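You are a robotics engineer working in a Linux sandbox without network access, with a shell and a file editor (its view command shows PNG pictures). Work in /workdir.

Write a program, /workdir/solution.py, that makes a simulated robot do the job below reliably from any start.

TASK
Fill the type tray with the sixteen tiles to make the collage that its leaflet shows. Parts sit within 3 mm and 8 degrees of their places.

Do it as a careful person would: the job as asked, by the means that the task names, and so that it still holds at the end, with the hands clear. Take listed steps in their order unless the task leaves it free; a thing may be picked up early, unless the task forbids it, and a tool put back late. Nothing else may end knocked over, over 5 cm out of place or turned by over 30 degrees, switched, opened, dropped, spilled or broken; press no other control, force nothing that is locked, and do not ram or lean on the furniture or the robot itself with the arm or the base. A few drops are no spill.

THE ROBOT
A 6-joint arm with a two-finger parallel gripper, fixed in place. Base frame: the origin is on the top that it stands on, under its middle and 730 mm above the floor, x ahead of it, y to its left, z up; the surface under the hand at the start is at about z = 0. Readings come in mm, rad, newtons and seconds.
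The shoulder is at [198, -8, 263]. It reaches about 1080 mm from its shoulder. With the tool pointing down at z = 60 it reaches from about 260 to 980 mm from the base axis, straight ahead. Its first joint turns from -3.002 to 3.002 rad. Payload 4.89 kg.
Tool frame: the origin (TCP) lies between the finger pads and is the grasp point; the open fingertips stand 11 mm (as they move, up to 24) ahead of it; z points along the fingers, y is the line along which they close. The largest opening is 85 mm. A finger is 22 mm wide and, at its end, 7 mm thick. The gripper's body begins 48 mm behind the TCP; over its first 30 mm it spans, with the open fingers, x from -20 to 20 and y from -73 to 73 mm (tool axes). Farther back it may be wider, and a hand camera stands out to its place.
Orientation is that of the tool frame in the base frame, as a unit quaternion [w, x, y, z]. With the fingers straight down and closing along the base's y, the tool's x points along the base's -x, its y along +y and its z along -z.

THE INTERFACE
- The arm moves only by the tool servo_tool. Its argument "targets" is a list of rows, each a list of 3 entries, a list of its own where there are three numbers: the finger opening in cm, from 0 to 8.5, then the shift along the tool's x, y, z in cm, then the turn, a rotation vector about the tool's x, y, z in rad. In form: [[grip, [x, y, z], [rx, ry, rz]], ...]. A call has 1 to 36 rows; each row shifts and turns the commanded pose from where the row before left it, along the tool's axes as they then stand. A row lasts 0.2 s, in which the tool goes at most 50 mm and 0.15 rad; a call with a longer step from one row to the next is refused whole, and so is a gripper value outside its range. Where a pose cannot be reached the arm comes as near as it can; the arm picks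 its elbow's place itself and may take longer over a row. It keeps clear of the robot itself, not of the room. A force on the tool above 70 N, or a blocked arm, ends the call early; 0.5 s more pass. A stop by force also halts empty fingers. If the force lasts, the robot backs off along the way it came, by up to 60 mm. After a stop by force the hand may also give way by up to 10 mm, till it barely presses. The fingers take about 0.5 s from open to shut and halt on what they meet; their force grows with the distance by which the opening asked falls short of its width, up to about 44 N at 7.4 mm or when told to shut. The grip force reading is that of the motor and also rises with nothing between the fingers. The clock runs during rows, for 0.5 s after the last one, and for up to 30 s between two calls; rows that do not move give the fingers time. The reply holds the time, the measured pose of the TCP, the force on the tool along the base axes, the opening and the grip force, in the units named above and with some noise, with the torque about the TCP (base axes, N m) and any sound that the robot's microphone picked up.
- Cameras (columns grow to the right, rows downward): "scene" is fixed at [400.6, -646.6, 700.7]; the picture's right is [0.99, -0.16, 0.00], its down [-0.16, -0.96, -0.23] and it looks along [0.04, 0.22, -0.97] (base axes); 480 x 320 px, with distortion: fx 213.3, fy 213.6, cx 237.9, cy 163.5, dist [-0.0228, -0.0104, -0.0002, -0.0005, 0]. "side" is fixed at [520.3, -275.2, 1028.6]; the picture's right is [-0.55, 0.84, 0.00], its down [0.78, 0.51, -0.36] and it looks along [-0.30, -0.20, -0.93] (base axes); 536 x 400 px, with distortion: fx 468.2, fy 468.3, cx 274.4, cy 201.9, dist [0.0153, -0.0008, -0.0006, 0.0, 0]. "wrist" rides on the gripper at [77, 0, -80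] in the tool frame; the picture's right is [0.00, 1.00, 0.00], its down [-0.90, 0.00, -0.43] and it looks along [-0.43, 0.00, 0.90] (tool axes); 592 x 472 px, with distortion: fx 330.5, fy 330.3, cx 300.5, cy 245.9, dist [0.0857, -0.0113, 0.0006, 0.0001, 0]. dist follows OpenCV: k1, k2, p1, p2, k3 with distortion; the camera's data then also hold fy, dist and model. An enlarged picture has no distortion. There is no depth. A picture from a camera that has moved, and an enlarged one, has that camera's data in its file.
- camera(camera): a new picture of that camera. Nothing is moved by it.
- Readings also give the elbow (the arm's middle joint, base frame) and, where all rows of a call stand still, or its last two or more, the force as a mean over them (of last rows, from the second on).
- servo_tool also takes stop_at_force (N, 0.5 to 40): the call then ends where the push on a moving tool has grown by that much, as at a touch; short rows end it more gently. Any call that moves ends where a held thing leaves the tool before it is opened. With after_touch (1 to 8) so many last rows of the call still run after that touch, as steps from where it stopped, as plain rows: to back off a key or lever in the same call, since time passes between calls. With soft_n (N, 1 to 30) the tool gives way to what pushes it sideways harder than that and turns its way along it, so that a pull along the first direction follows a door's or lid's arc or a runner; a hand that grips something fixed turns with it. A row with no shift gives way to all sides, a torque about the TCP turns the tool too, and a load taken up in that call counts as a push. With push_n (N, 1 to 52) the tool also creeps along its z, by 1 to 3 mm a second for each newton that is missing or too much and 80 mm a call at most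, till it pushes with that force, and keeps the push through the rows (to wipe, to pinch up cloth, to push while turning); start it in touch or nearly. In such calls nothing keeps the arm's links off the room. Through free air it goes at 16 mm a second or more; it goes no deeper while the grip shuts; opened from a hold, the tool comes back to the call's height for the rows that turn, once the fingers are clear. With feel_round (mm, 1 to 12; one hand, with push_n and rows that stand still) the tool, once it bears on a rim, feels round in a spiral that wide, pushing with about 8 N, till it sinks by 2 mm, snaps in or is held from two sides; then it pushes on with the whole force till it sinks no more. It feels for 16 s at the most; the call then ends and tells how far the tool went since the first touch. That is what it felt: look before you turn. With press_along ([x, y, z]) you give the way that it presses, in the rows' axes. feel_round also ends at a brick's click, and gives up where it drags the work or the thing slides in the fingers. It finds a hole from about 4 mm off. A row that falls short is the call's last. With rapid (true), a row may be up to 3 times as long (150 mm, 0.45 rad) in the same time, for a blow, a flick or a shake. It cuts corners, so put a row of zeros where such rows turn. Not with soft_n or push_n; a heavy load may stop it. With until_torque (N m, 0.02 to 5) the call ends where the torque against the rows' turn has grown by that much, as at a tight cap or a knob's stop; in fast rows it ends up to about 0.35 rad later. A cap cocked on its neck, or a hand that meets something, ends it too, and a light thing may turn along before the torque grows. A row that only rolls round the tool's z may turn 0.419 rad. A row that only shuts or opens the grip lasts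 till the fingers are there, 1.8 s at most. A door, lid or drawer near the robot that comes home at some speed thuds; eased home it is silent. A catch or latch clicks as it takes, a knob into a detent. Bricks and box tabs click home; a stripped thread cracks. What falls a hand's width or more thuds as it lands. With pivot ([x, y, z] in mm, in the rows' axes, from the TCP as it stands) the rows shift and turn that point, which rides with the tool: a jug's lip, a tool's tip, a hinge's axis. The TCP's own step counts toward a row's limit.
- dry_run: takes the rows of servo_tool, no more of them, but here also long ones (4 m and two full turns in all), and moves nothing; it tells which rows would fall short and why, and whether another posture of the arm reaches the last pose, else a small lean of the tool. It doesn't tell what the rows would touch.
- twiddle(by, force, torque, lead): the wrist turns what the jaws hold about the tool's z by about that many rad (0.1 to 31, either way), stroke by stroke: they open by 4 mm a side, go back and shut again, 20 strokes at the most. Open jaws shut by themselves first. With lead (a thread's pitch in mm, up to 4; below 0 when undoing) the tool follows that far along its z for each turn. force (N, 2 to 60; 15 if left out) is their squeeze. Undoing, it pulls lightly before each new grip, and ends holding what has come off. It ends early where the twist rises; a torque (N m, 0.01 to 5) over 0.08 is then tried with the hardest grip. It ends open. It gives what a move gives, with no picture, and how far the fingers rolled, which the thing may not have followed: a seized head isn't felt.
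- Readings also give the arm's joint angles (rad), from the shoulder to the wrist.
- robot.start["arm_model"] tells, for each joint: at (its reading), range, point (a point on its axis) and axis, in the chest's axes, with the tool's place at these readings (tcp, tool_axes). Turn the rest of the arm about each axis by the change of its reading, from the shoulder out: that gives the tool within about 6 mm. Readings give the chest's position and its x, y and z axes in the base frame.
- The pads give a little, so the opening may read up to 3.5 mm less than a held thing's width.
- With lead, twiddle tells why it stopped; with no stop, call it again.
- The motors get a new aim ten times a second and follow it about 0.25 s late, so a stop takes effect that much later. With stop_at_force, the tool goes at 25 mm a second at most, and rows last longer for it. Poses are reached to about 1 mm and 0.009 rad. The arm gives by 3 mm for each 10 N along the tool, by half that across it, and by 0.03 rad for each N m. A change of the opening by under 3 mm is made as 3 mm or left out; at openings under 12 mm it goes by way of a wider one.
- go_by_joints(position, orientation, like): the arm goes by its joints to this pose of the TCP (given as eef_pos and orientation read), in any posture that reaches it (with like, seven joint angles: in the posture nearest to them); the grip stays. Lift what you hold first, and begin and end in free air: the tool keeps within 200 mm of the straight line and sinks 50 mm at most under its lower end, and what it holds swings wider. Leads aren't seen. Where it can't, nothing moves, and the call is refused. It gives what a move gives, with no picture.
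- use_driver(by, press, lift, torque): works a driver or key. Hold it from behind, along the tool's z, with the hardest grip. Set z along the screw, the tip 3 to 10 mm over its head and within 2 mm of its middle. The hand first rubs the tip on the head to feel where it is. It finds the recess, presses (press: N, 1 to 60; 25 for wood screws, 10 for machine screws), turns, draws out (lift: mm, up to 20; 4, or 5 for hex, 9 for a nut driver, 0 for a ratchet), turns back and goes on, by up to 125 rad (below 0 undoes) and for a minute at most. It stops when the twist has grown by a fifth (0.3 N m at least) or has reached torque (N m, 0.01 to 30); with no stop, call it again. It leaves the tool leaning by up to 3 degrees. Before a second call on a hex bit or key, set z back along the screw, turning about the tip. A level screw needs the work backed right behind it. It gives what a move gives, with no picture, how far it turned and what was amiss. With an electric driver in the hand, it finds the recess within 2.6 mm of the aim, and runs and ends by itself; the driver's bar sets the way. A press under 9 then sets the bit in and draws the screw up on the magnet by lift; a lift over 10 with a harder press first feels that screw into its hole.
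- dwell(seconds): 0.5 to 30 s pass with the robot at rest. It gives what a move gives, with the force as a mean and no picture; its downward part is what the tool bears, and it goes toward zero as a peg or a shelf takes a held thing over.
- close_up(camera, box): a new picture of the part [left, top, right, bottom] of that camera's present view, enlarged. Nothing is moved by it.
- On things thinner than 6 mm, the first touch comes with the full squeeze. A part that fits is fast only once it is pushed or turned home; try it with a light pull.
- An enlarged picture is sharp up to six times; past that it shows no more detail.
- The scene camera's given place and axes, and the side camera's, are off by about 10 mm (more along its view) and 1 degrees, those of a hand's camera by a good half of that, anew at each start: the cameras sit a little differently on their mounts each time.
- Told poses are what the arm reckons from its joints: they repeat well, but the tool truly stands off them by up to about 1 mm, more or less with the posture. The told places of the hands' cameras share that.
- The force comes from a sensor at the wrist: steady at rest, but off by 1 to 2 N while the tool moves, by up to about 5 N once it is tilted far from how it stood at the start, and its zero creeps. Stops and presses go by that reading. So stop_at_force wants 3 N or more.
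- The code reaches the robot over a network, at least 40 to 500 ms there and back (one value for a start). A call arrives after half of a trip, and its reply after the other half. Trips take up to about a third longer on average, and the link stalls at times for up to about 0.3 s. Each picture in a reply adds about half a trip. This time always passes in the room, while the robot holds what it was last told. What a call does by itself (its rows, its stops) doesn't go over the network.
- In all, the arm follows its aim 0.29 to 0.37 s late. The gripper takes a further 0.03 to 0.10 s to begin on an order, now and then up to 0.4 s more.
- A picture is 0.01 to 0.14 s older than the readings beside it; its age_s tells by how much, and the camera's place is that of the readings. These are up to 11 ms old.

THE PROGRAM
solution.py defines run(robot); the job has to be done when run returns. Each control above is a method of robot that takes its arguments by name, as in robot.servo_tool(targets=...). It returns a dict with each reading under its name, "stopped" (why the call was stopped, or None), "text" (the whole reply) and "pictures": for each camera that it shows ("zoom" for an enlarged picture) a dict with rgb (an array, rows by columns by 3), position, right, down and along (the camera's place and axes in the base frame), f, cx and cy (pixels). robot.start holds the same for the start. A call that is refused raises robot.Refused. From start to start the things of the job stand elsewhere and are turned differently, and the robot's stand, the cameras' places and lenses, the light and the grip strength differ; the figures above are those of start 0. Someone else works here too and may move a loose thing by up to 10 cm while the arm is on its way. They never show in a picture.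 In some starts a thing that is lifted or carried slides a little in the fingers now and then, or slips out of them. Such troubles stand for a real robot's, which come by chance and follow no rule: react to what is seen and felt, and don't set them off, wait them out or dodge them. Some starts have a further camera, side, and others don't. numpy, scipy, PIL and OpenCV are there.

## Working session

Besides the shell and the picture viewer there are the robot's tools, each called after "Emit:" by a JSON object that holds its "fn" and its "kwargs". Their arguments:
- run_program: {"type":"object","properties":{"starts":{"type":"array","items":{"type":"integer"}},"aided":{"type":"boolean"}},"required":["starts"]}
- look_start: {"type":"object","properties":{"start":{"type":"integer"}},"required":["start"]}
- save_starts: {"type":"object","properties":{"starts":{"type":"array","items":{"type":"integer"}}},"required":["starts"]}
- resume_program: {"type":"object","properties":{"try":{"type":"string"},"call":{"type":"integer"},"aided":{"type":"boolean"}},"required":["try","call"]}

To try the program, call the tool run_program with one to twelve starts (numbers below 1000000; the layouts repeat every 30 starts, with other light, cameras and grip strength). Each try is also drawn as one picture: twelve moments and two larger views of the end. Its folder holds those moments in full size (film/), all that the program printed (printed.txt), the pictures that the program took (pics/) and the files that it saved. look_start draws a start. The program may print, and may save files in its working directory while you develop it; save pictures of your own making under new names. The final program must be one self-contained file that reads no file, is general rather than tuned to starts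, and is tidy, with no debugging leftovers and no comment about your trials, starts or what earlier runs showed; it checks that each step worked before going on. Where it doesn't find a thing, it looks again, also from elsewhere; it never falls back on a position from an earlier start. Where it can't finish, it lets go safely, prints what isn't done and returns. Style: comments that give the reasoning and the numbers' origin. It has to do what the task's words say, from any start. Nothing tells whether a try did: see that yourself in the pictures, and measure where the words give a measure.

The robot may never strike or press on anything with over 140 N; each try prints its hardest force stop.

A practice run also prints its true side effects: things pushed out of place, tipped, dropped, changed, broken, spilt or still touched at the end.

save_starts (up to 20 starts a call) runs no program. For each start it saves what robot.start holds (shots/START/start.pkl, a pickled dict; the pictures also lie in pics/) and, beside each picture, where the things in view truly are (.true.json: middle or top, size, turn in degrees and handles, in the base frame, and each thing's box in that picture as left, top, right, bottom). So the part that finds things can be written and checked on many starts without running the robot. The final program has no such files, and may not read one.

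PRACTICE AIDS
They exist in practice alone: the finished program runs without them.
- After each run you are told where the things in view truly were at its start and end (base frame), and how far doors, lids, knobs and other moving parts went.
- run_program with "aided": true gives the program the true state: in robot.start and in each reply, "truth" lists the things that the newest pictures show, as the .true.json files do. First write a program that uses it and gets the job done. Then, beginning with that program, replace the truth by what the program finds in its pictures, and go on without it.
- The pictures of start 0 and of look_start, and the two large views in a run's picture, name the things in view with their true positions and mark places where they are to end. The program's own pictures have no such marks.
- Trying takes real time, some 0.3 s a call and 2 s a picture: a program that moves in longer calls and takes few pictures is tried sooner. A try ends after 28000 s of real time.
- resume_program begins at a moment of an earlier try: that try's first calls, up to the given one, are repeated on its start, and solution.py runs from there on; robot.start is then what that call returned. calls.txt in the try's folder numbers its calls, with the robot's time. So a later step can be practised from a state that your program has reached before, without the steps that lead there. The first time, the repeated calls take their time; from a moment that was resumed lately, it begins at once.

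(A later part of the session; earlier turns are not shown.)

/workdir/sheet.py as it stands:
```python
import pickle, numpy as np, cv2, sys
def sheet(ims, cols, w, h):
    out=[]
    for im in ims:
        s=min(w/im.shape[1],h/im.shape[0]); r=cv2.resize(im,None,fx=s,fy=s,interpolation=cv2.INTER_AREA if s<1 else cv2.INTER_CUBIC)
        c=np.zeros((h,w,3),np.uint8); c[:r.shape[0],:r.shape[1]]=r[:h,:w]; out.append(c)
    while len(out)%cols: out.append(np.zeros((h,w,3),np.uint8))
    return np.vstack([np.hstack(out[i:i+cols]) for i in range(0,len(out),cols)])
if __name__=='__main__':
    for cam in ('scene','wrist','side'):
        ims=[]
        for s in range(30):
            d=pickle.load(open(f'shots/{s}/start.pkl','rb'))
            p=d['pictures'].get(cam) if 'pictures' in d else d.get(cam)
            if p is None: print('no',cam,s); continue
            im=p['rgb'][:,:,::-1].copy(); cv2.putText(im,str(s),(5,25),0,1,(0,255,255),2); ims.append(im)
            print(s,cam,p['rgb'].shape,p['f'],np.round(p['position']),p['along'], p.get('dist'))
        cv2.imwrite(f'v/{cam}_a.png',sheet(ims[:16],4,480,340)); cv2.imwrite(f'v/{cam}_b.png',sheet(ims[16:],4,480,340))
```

View /workdir/v/side_a.png

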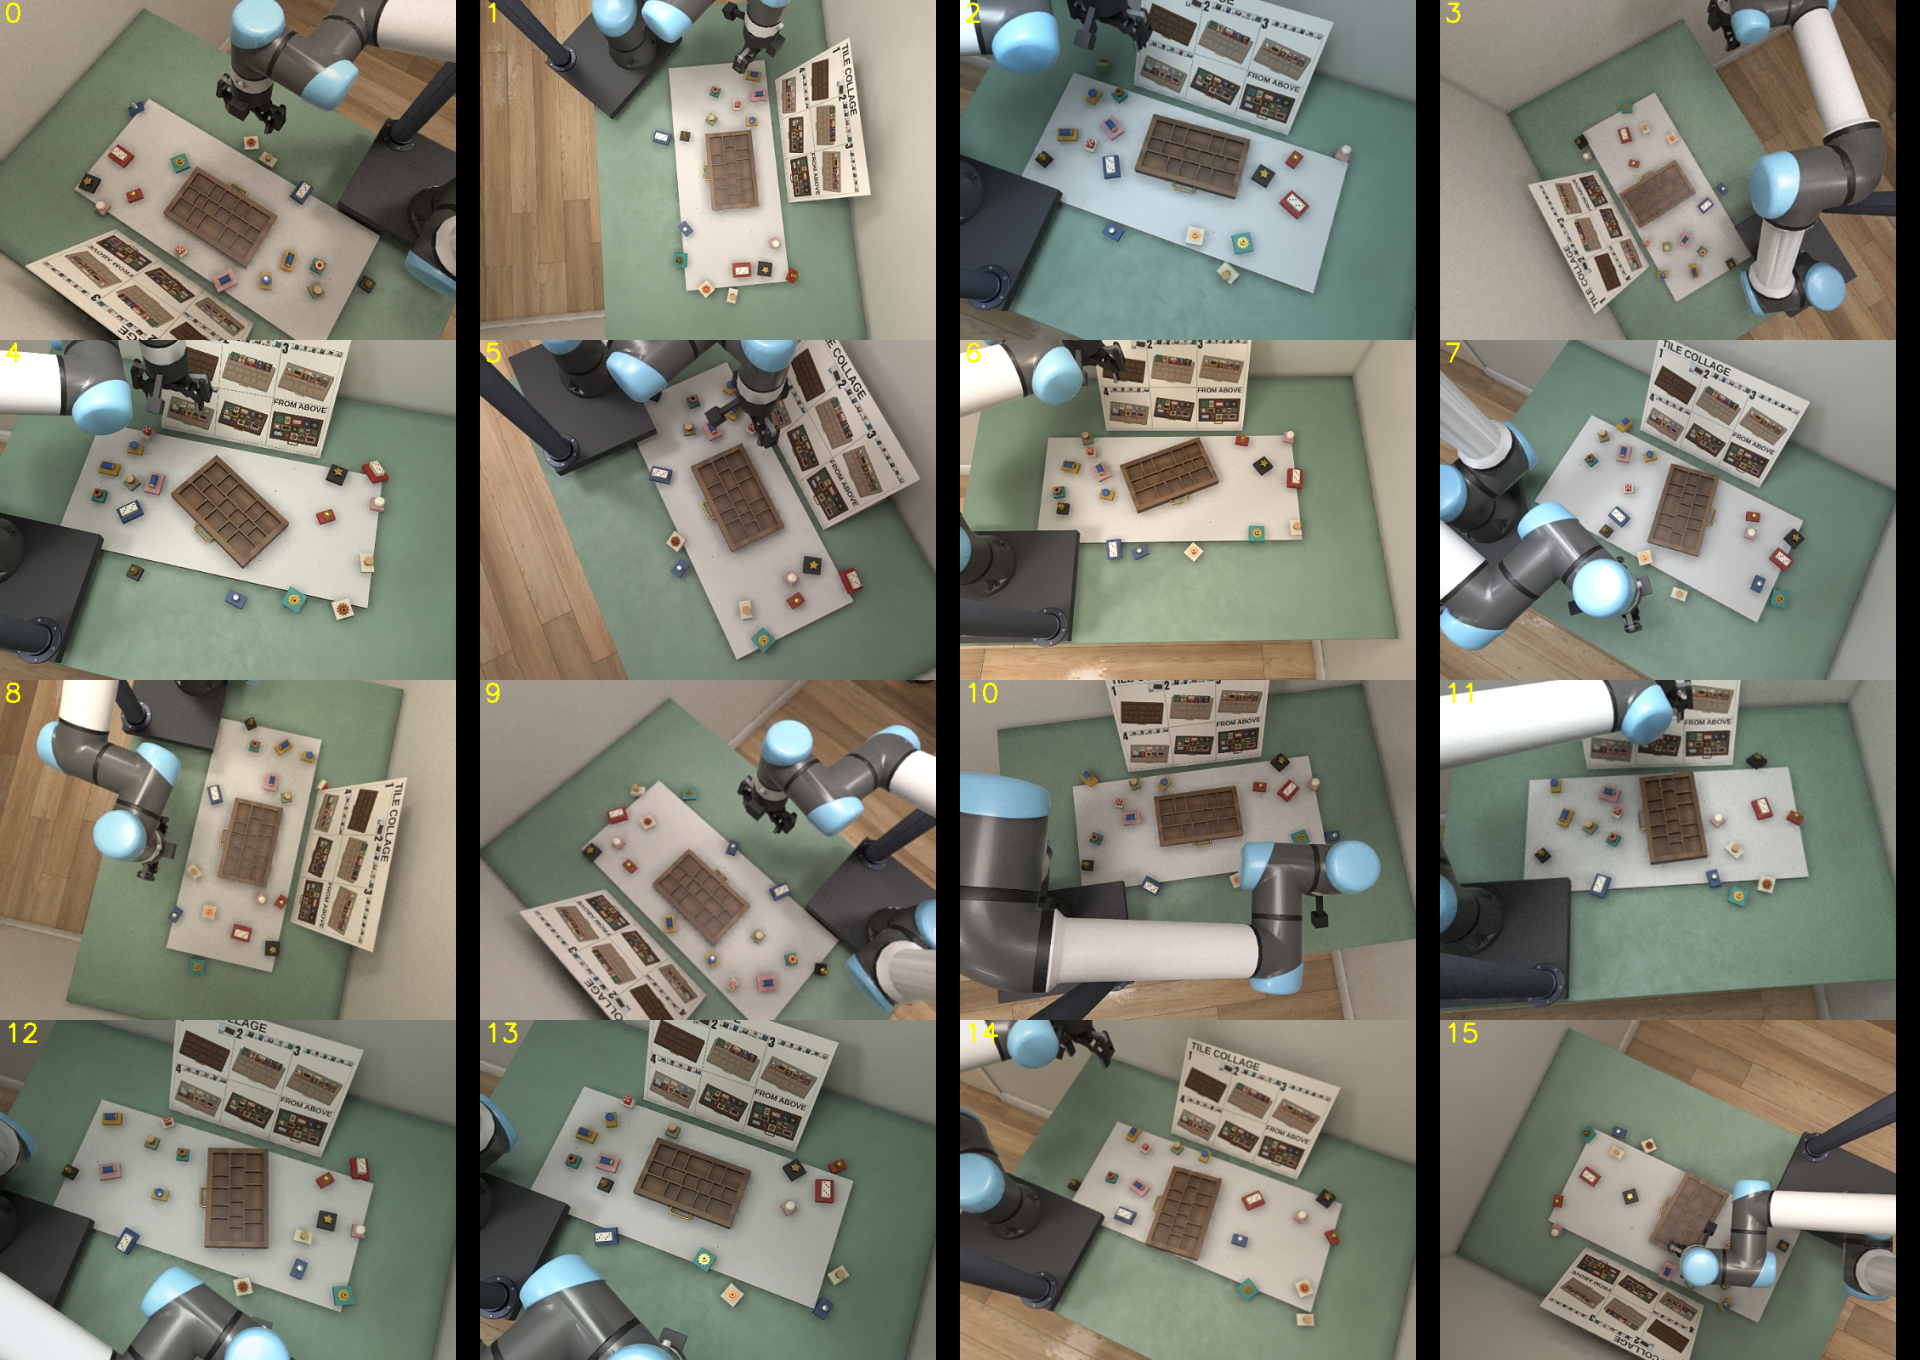

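View /workdir/v/scene_a.png

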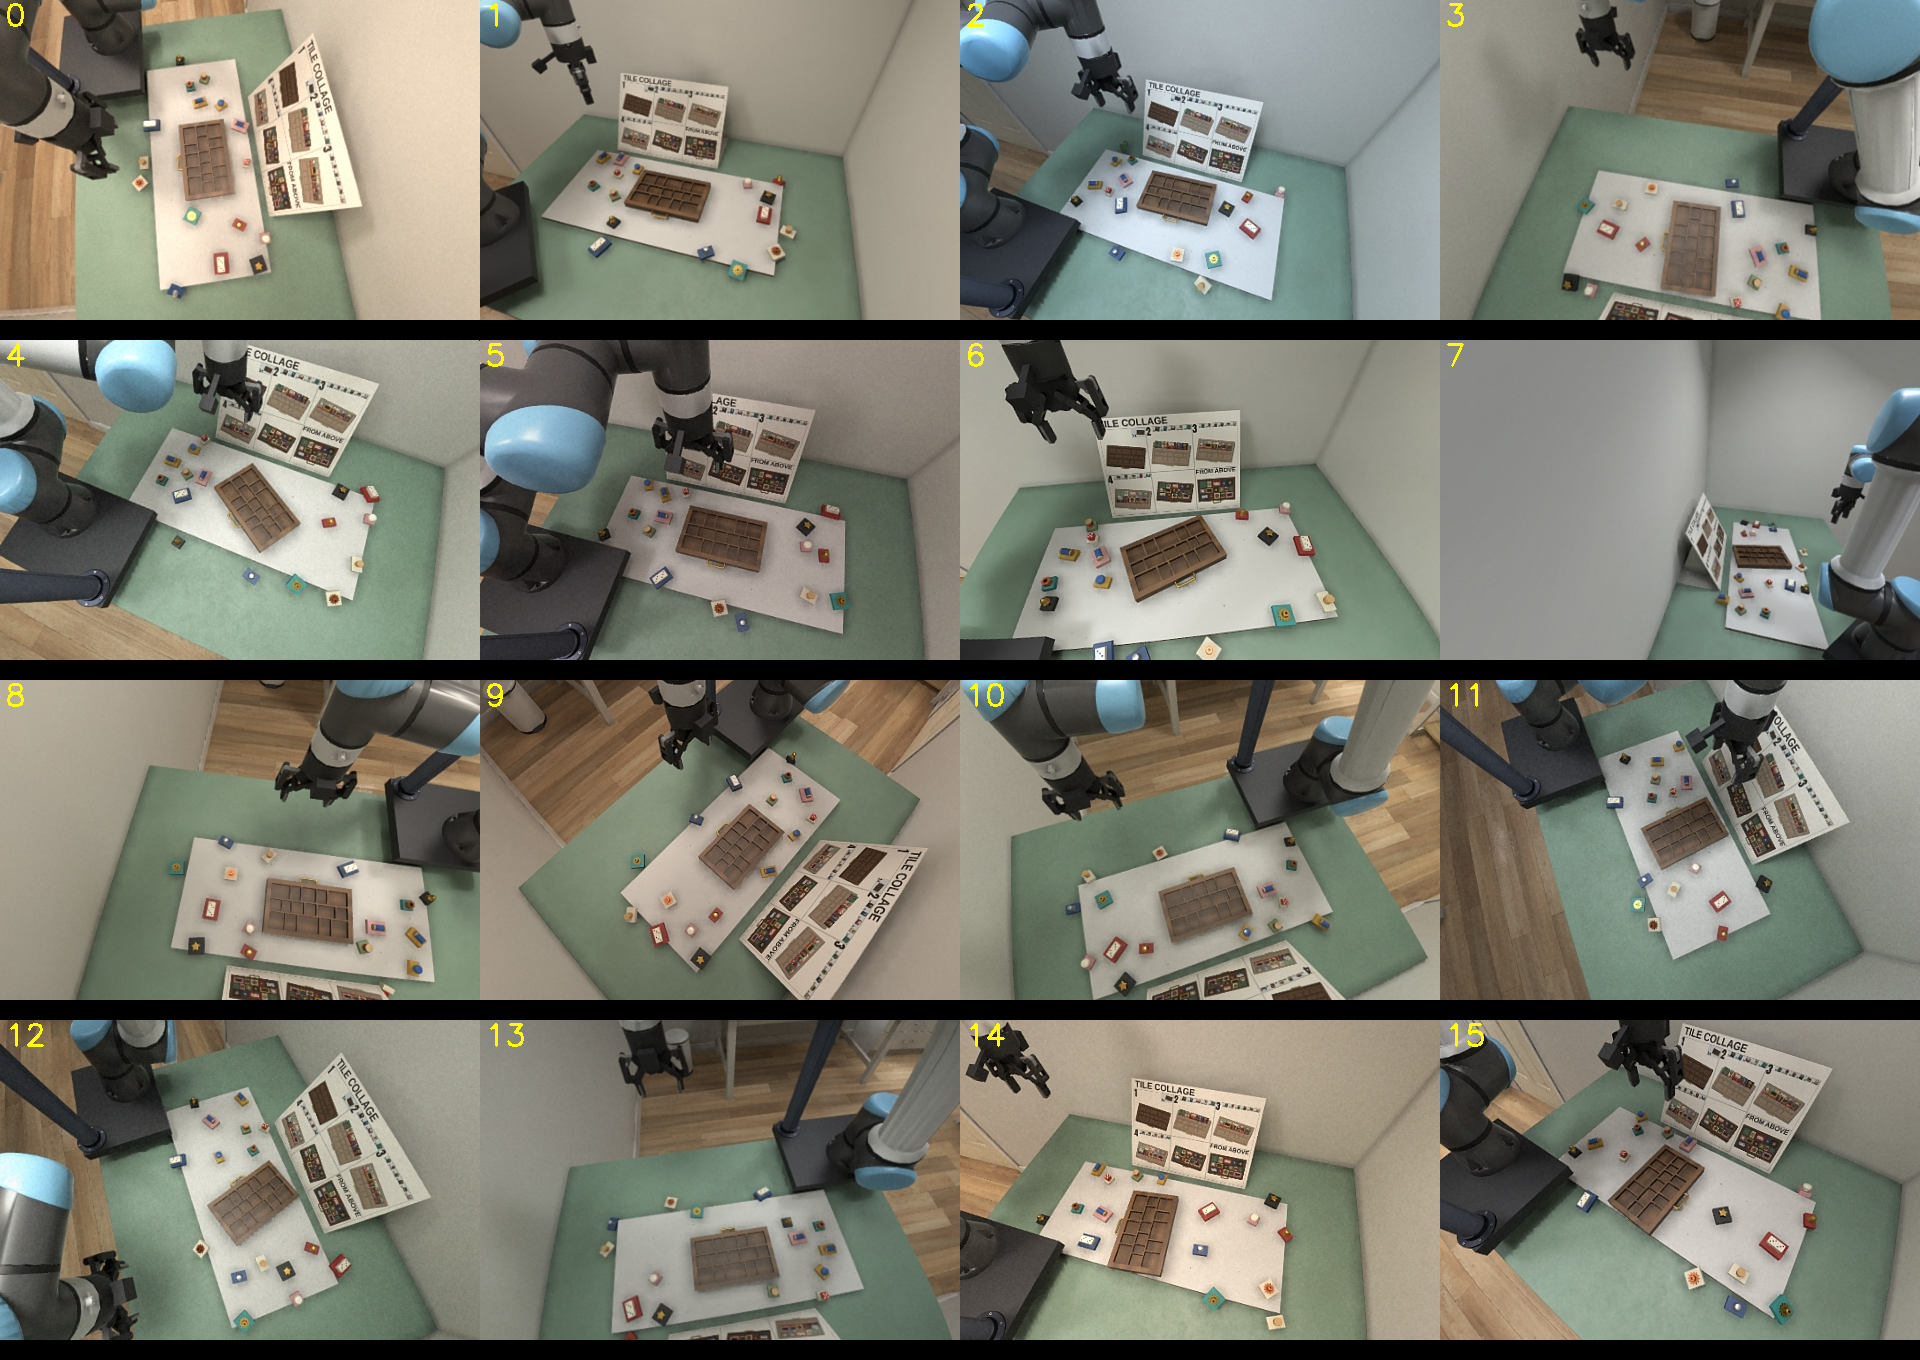

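View /workdir/v/wrist_a.png

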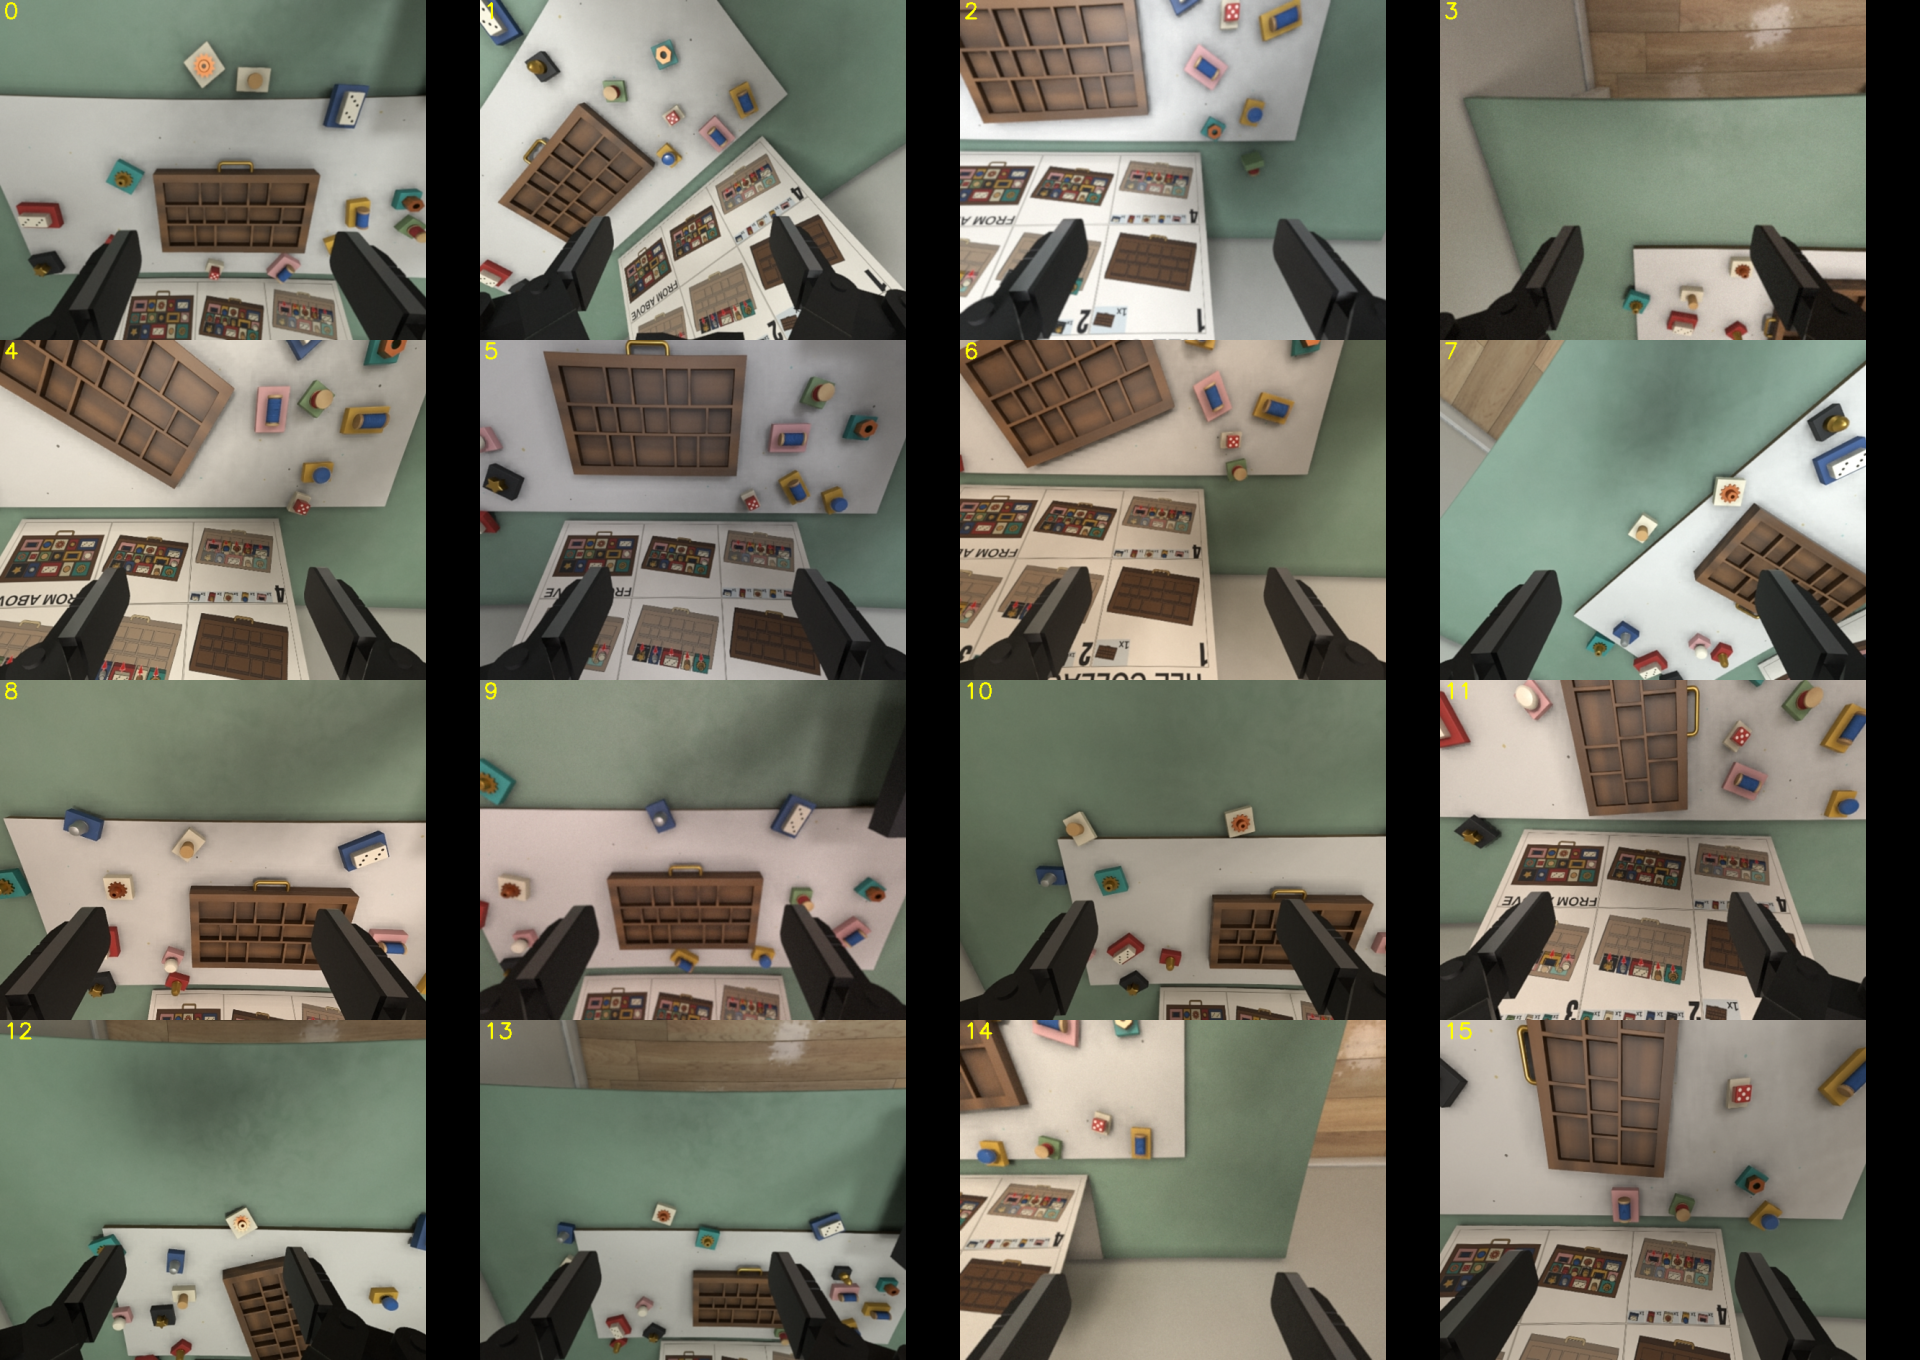

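```bash
cd /workdir; cat > solution.py <<'E'
import numpy as np, cv2, os, sys
from scipy.spatial.transform import Rotation as Rot
def R_of(q): return Rot.from_quat([q[1],q[2],q[3],q[0]]).as_matrix()
def down(yaw, lean=0.):
    # tool x points along -heading
    R0=np.array([[-1,0,0],[0,1,0],[0,0,-1.]])
    return Rot.from_euler('z',yaw).as_matrix()@Rot.from_euler('y',-lean).as_matrix()@R0
class A:
    def __init__(s,robot):
        s.r=robot; s.last=robot.start; s.p=np.array(s.last['eef_pos']); s.R=R_of(s.last['orientation']); s.g=8.5
    def move(s,p,R,step=45,**kw):
        p=np.array(p,float); rv=Rot.from_matrix(s.R.T@R).as_rotvec()
        n=int(max(1,np.ceil(np.linalg.norm(p-s.p)/step),np.ceil(np.linalg.norm(rv)/0.14)))
        rows=[];Rc=s.R
        for i in range(n):
            rows.append([s.g,(Rc.T@(p-s.p)/n/10).tolist(),(rv/n).tolist()]); Rc=Rc@Rot.from_rotvec(rv/n).as_matrix()
        for i in range(0,n,36): s.last=s.r.servo_tool(targets=rows[i:i+36],**kw)
        s.p=p;s.R=R
        print(p,s.last['eef_pos'],s.last['stopped'],list(s.last['pictures']),s.last['time'])
def run(robot):
    print(os.getcwd(), os.listdir('.'), sys.version)
    print({k:v for k,v in robot.start.items() if k not in('pictures',)})
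    a=A(robot)
    a.move([400,-450,300],down(0,np.radians(15)))
    print(a.last['text'])
    r=robot.camera(camera='wrist'); print(r['text'])
    a.move([400,-450,260],down(0,np.radians(35)))
    r=robot.camera(camera='wrist')
    r=robot.close_up(camera='wrist',box=[100,0,500,300]); print(r['text']); print({k:(v if k!='rgb' else v.shape) for k,v in r['pictures']['zoom'].items()})
    for b in ([100,0,300,150],[200,0,400,150],[300,0,500,150],[100,120,300,270],[200,120,400,270],[300,120,500,270]):
        r=robot.close_up(camera='wrist',box=b); print(r['time'])
    r=robot.close_up(camera='scene',box=[240,30,370,220]); print(r['text']); print({k:(v if k!='rgb' else v.shape) for k,v in r['pictures']['zoom'].items()})
E
```

```text
(no output)
```

Emit:
{"fn": "run_program", "kwargs": {"starts": [0], "aided": true}}

```text
start 0: the program crashed; ended at 6 s after 6 calls; force stops 0; side effects: none; picture: runs/004_start0/film.png
truly, at the start (base frame, mm): type tray middle [311.0, -450.0, 25.0], turned -90.0 degrees; teal cog tile middle [257.0, -623.0, 26.0], turned -33.0 degrees; cream cork tile middle [115.0, -430.0, 17.0], turned 178.0 degrees; red domino tile middle [328.0, -771.0, 25.0], turned 87.0 degrees; blue thimble tile middle [187.0, -832.0, 25.0], turned -129.0 degrees; black star tile middle [435.0, -791.0, 26.0], turned -79.0 degrees; pink knob tile middle [468.0, -720.0, 28.0], turned -91.0 degrees; yellow bobbin tile middle [322.0, -245.0, 27.0], turned 10.0 degrees; black finial tile middle [265.0, -55.0, 20.0], turned 176.0 degrees; green reel tile middle [348.0, -155.0, 30.0], turned 149.0 degrees; cream die tile middle [448.0, -483.0, 27.0], turned 162.0 degrees; teal nut tile middle [295.0, -178.0, 26.0], turned -176.0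 degrees; blue domino tile middle [150.0, -305.0, 25.0], turned 176.0 degrees; red thimble tile middle [397.0, -670.0, 29.0], turned -126.0 degrees; cream cog tile middle [98.0, -495.0, 14.0], turned -53.0 degrees; yellow knob tile middle [394.0, -267.0, 28.0], turned 117.0 degrees
truly, at the end (base frame, mm): type tray middle [311.0, -450.0, 25.0], turned -90.0 degrees; teal cog tile middle [257.0, -623.0, 26.0], turned -33.0 degrees; cream cork tile middle [115.0, -430.0, 17.0], turned 178.0 degrees; red domino tile middle [328.0, -771.0, 25.0], turned 87.0 degrees; blue thimble tile middle [187.0, -832.0, 25.0], turned -129.0 degrees; black star tile middle [435.0, -791.0, 26.0], turned -79.0 degrees; pink knob tile middle [468.0, -720.0, 28.0], turned -91.0 degrees; yellow bobbin tile middle [322.0, -245.0, 27.0], turned 10.0 degrees; black finial tile middle [265.0, -55.0, 20.0], turned 176.0 degrees; green reel tile middle [348.0, -155.0, 30.0], turned 149.0 degrees; cream die tile middle [448.0, -483.0, 27.0], turned 162.0 degrees; teal nut tile middle [295.0, -178.0, 26.0], turned -176.0 degrees; blue domino tile middle [150.0, -305.0, 25.0], turned 176.0 degrees; red thimble tile middle [397.0, -670.0, 29.0], turned -126.0 degrees; cream cog tile middle [98.0, -495.0, 14.0], turned -53.0 degrees; yellow knob tile middle [394.0, -267.0, 28.0], turned 117.0 degrees
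0, 'tilt': 0, 'foot_top_z': [12.0, 38.0]}, {'name': 'red thimble tile', 'centre': [397.0, -670.0, 29.0], 'size': [27.0, 39.0, 33.0], 'yaw': -126.0, 'tilt': 0, 'foot_top_z': [12.0, 45.0]}, {'name': 'cream cog tile', 'centre': [98.0, -495.0, 14.0], 'size': [39.0, 39.0, 28.0], 'yaw': -53.0, 'tilt': 0, 'foot_top_z': [0.0, 28.0]}, {'name': 'yellow knob tile', 'centre': [394.0, -267.0, 28.0], 'size': [27.0, 39.0, 32.0], 'yaw': 117.0, 'tilt': 0, 'foot_top_z': [12.0, 44.0]}], 'arm_model': {'at': [-1.63066, 0.00733, 0.0, 1.97711, 1.98514, 1.5708, -1.63223], 'range': [[-2.96706, 2.96706], [-1.65806, 1.95477], [0.0, 0.0], [0.03491, 2.86234], [-1.15192, 4.76475], [-2.96706, 2.96706], [-3.05433, 3.05433]], 'point': [[60.0, 0.0, 0.0], [197.8, -8.3, 0.0], [197.8, -8.3, 0.0], [66.8, -3.5, 425.0], [45.3, -361.8, 267.4], [172.1, -369.4, 267.4], [166.1, -469.3, 167.5]], 'axis': [[0.0, 0.0, 1.0], [0.9982, -0.0599, 0.0], [0.0, 0.0, 0.0], [0.9982, -0.0599, 0.0], [-0.9982, 0.0599, 0.0], [0.0599, 0.9982, -0.0005], [-0.0001, -0.0005, -1.0]], 'slides': [False, False, False, False, False, False, False], 'tcp': [166.1, -469.4, 25.4], 'tool_axes': [[-1.0, -0.0015, 0.0001], [-0.0015, 1.0, -0.0005], [-0.0001, -0.0005, -1.0]]}}
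[ 400. -450.  300.] [400.0, -449.8, 300.0] None [] 2.1
time: 2.1
eef_pos: [400.0, -449.8, 300.0]
orientation: [0.13, 0.001, 0.992, 0.001]
wrist_force: [0.8, -0.7, 0.7]
ft_torque: [0.09, 0.09, 0.04]
opening: 85.3
gripper_force: 0.1
joint angles: [-1.274, 0.126, 0.0, 1.861, 2.063, 1.323, -1.264]
elbow: [82.0, -48.9, 685.1]
joints allow a turn about the tool's z of: [4.189, -1.745]
chest position: [0.1, 0.1, 262.9]
chest axes: [[1.0, 0.0001, 0.0], [-0.0001, 1.0, 0.0], [0.0, 0.0, 1.0]]
taken
[ 400. -450.  260.] [399.6, -450.4, 259.7] None [] 4.1
1.52 times; it has an f, cx and cy of its own
{'position': array([ 291.4, -450.6,  280. ]), 'right': array([ 7.e-04,  1.e+00, -1.e-03]), 'down': array([4.943e-01, 5.000e-04, 8.694e-01]), 'along': array([ 0.8694, -0.0011, -0.4943]), 'f': 503.9, 'cx': 296.6, 'cy': 363.5, 'age_s': 0.041, 'rgb': (476, 592, 3)}
Traceback (most recent call last):
  File "solution.py", line 31, in run
    r=robot.close_up(camera='wrist',box=b); print(r['time'])
                                                  ~^^^^^^^^
KeyError: 'time'
```

```bash
cd /workdir; ls -R runs/004_start0; head -c 600 runs/004_start0/printed.txt; cat runs/004_start0/calls.txt
```

```text
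runs/004_start0:
calls.txt
film
film.png
pics
printed.txt
solution.py

runs/004_start0/film:
00_0s.png
01_0s.png
02_0s.png
03_5s.png
04_5s.png
05_5s.png
06_5s.png
07_5s.png
08_5s.png
09_6s.png
10_6s.png
11_6s.png

runs/004_start0/pics:
000_scene.json
000_scene.png
000_side.json
000_side.png
000_wrist.json
000_wrist.png
002_wrist.json
002_wrist.png
004_wrist.json
004_wrist.png
005_zoom.json
005_zoom.png
006_zoom.json
006_zoom.png
/workdir/runs/004_start0 ['.link', 'solution.py', 'printed.txt', 'pics'] 3.13.15 (main, Aug  5 2026, 12:25:43) [GCC 15.3.0]
{'stopped': None, 'text': 'time: 0.0\neef_pos: [166.2, -469.3, 288.4]\norientation: [0.0, -0.001, 1.0, 0.0]\nwrist_force: [0.0, 0.0, 0.0]\nft_torque: [0.0, 0.0, 0.0]\nopening: 85.3\ngripper_force: 0.0\njoint angles: [-1.63, 0.007, 0.0, 1.977, 1.984, 1.571, -1.632]\nelbow: [67.0, -4.0, 688.0]\nchest position: [0.1, 0.1, 262.9]\nchest axes: [[1.0, 0.0, 0.0], [0.0, 1.0, 0.0], [0.0, 0.0, 1.0]]', 'time': 0.0, 'eef_pos': [166.2, -469.3, 288.4], 'orientation': [0.0, -0.001, 1.0,1 2.1 s servo_tool
2 2.4 s camera
3 4.1 s servo_tool
4 4.4 s camera
5 4.9 s close_up
6 5.3 s close_up
```

View /workdir/runs/004_start0/film.png

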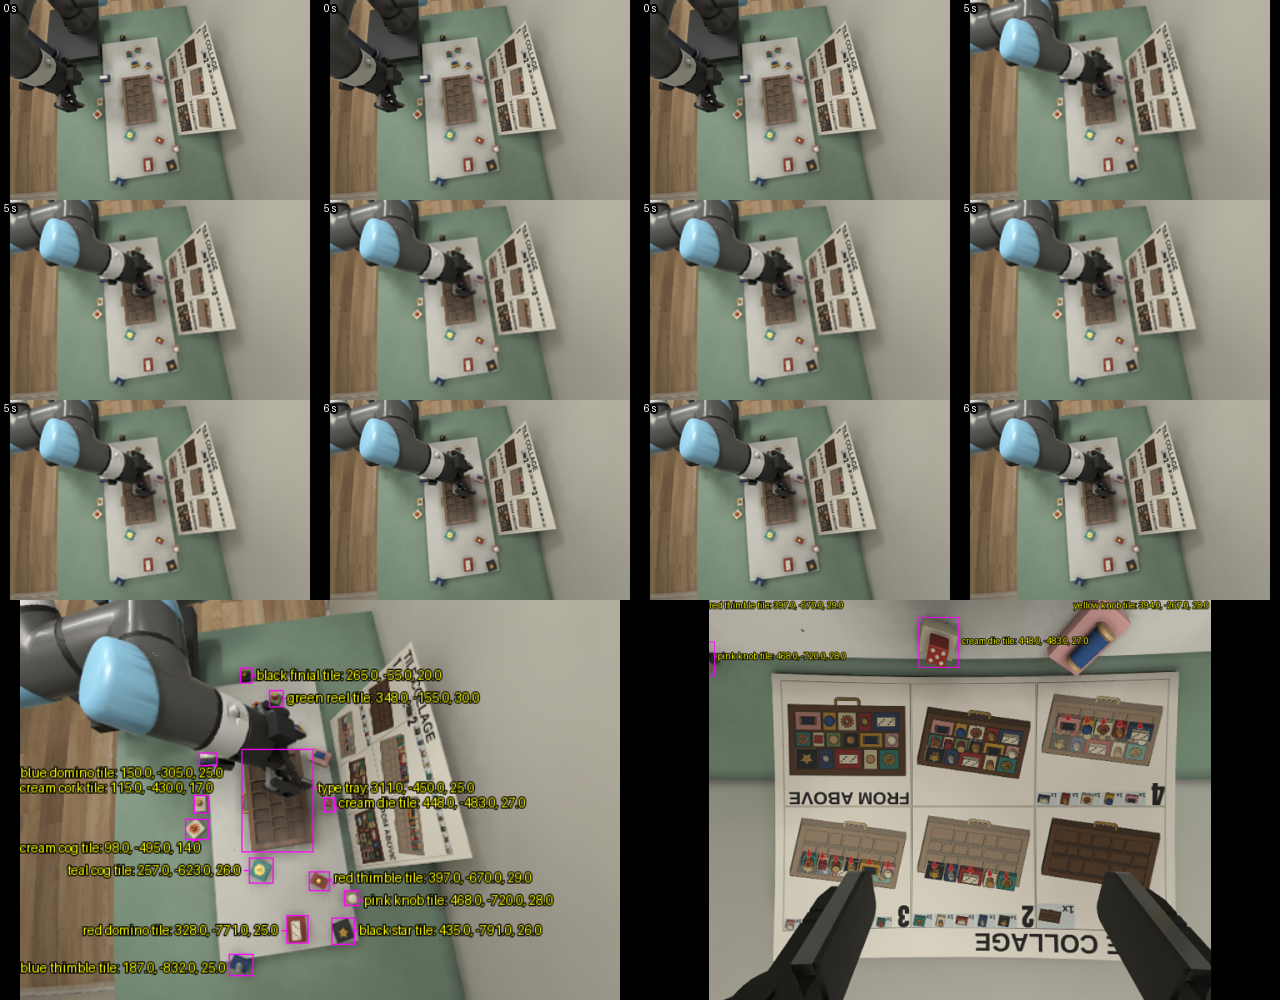

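```bash
cd /workdir; python3 - <<'E'
s=open('solution.py').read()
i=s.index('def run(robot)')
open('devlib.py','w').write(s[:i].replace("print(p,s.last","s.v and print(p,s.last").replace("s.g=8.5","s.g=8.5; s.v=False"))
open('solution.py','w').write(open('devlib.py').read()+'''
def run(robot):
    a=A(robot)
    a.move([400,-450,260],down(0,np.radians(35)))
    for b in ([80,95,245,225],[235,95,400,225],[385,95,550,245]):
        r=robot.close_up(camera='wrist',box=b)
    a.move([400,-450,350],down(0,np.radians(40)))
    r=robot.camera(camera='wrist')
    for b in ([90,150,255,300],[220,150,385,300],[360,150,525,300]):
        r=robot.close_up(camera='wrist',box=b)
    # straight-down camera views over the tray
    a.move([330,-450,260],down(0,np.radians(-25.4)))
    r=robot.camera(camera='wrist')
    a.move([300,-450,200],down(0,0))
    r=robot.camera(camera='wrist')
''')
E
```

```text
(no output)
```

Emit:
{"fn": "run_program", "kwargs": {"starts": [0]}}

```text
start 0: the program ran to its end; ended at 12 s after 13 calls; force stops 0; side effects: none; picture: runs/005_start0/film.png
truly, at the start (base frame, mm): type tray middle [311.0, -450.0, 25.0], turned -90.0 degrees; teal cog tile middle [257.0, -623.0, 26.0], turned -33.0 degrees; cream cork tile middle [115.0, -430.0, 17.0], turned 178.0 degrees; red domino tile middle [328.0, -771.0, 25.0], turned 87.0 degrees; blue thimble tile middle [187.0, -832.0, 25.0], turned -129.0 degrees; black star tile middle [435.0, -791.0, 26.0], turned -79.0 degrees; pink knob tile middle [468.0, -720.0, 28.0], turned -91.0 degrees; yellow bobbin tile middle [322.0, -245.0, 27.0], turned 10.0 degrees; black finial tile middle [265.0, -55.0, 20.0], turned 176.0 degrees; green reel tile middle [348.0, -155.0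, 30.0], turned 149.0 degrees; cream die tile middle [448.0, -483.0, 27.0], turned 162.0 degrees; teal nut tile middle [295.0, -178.0, 26.0], turned -176.0 degrees; blue domino tile middle [150.0, -305.0, 25.0], turned 176.0 degrees; red thimble tile middle [397.0, -670.0, 29.0], turned -126.0 degrees; cream cog tile middle [98.0, -495.0, 14.0], turned -53.0 degrees; yellow knob tile middle [394.0, -267.0, 28.0], turned 117.0 degrees
truly, at the end (base frame, mm): type tray middle [311.0, -450.0, 25.0], turned -90.0 degrees; teal cog tile middle [257.0, -623.0, 26.0], turned -33.0 degrees; cream cork tile middle [115.0, -430.0, 17.0], turned 178.0 degrees; red domino tile middle [328.0, -771.0, 25.0], turned 87.0 degrees; blue thimble tile middle [187.0, -832.0, 25.0], turned -129.0 degrees; black star tile middle [435.0, -791.0, 26.0], turned -79.0 degrees; pink knob tile middle [468.0, -720.0, 28.0], turned -91.0 degrees; yellow bobbin tile middle [322.0, -245.0, 27.0], turned 10.0 degrees; black finial tile middle [265.0, -55.0, 20.0], turned 176.0 degrees; green reel tile middle [348.0, -155.0, 30.0], turned 149.0 degrees; cream die tile middle [448.0, -483.0, 27.0], turned 162.0 degrees; teal nut tile middle [295.0, -178.0, 26.0], turned -176.0 degrees; blue domino tile middle [150.0, -305.0, 25.0], turned 176.0 degrees; red thimble tile middle [397.0, -670.0, 29.0], turned -126.0 degrees; cream cog tile middle [98.0, -495.0, 14.0], turned -53.0 degrees; yellow knob tile middle [394.0, -267.0, 28.0], turned 117.0 degrees
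```

```bash
cd /workdir; ls runs/005_start0/pics/*.png; python3 - <<'E'
import cv2,glob
from sheet import sheet
f=sorted(glob.glob('runs/005_start0/pics/*zoom.png'))
ims=[cv2.imread(x)[::-1,::-1] for x in f]
cv2.imwrite('v/leaf.png',sheet([ims[5],ims[4],ims[3],ims[2],ims[1],ims[0]],3,592,560))
E
```

```text
runs/005_start0/pics/000_scene.png
runs/005_start0/pics/000_side.png
runs/005_start0/pics/000_wrist.png
runs/005_start0/pics/002_zoom.png
runs/005_start0/pics/003_zoom.png
runs/005_start0/pics/004_zoom.png
runs/005_start0/pics/006_wrist.png
runs/005_start0/pics/008_zoom.png
runs/005_start0/pics/009_zoom.png
runs/005_start0/pics/010_zoom.png
runs/005_start0/pics/012_wrist.png
runs/005_start0/pics/015_wrist.png
```

View /workdir/v/leaf.png

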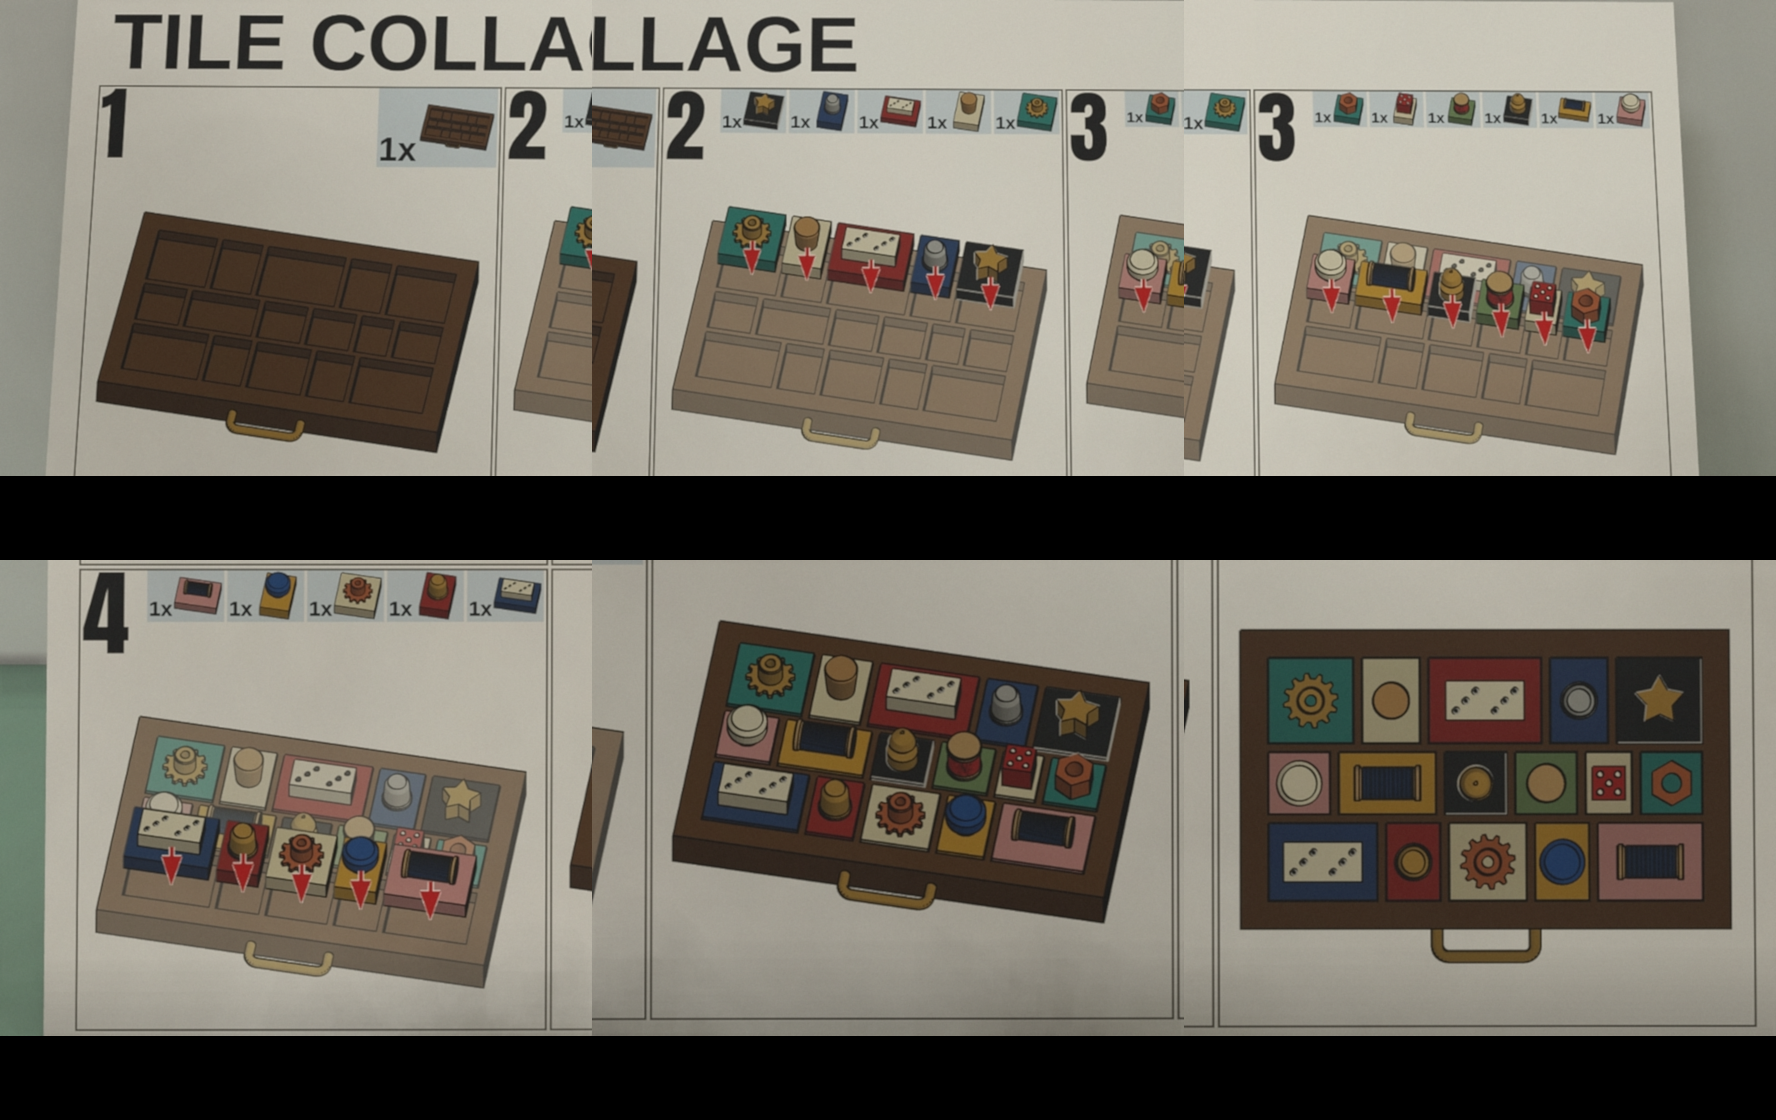

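View /workdir/runs/005_start0/pics/012_wrist.png

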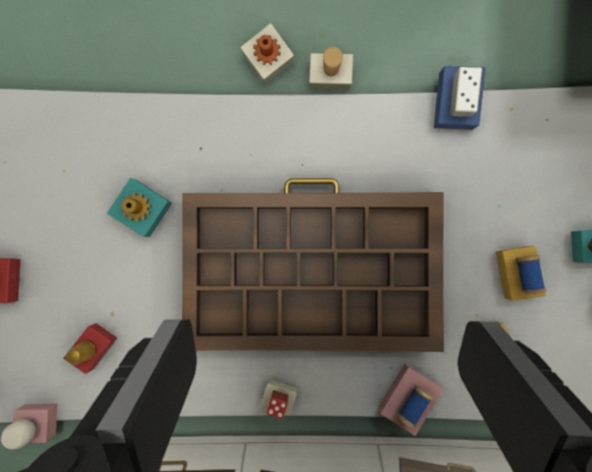

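```bash
cd /workdir; python3 - <<'E'
import cv2
im=cv2.imread('runs/005_start0/pics/002_zoom.png')[::-1,::-1]
cv2.imwrite('v/a.png',cv2.resize((im[50:420,40:570]*1.6).clip(0,255).astype('uint8'),None,fx=2.4,fy=2.4,interpolation=cv2.INTER_CUBIC))
E
```

```text
(no output)
```

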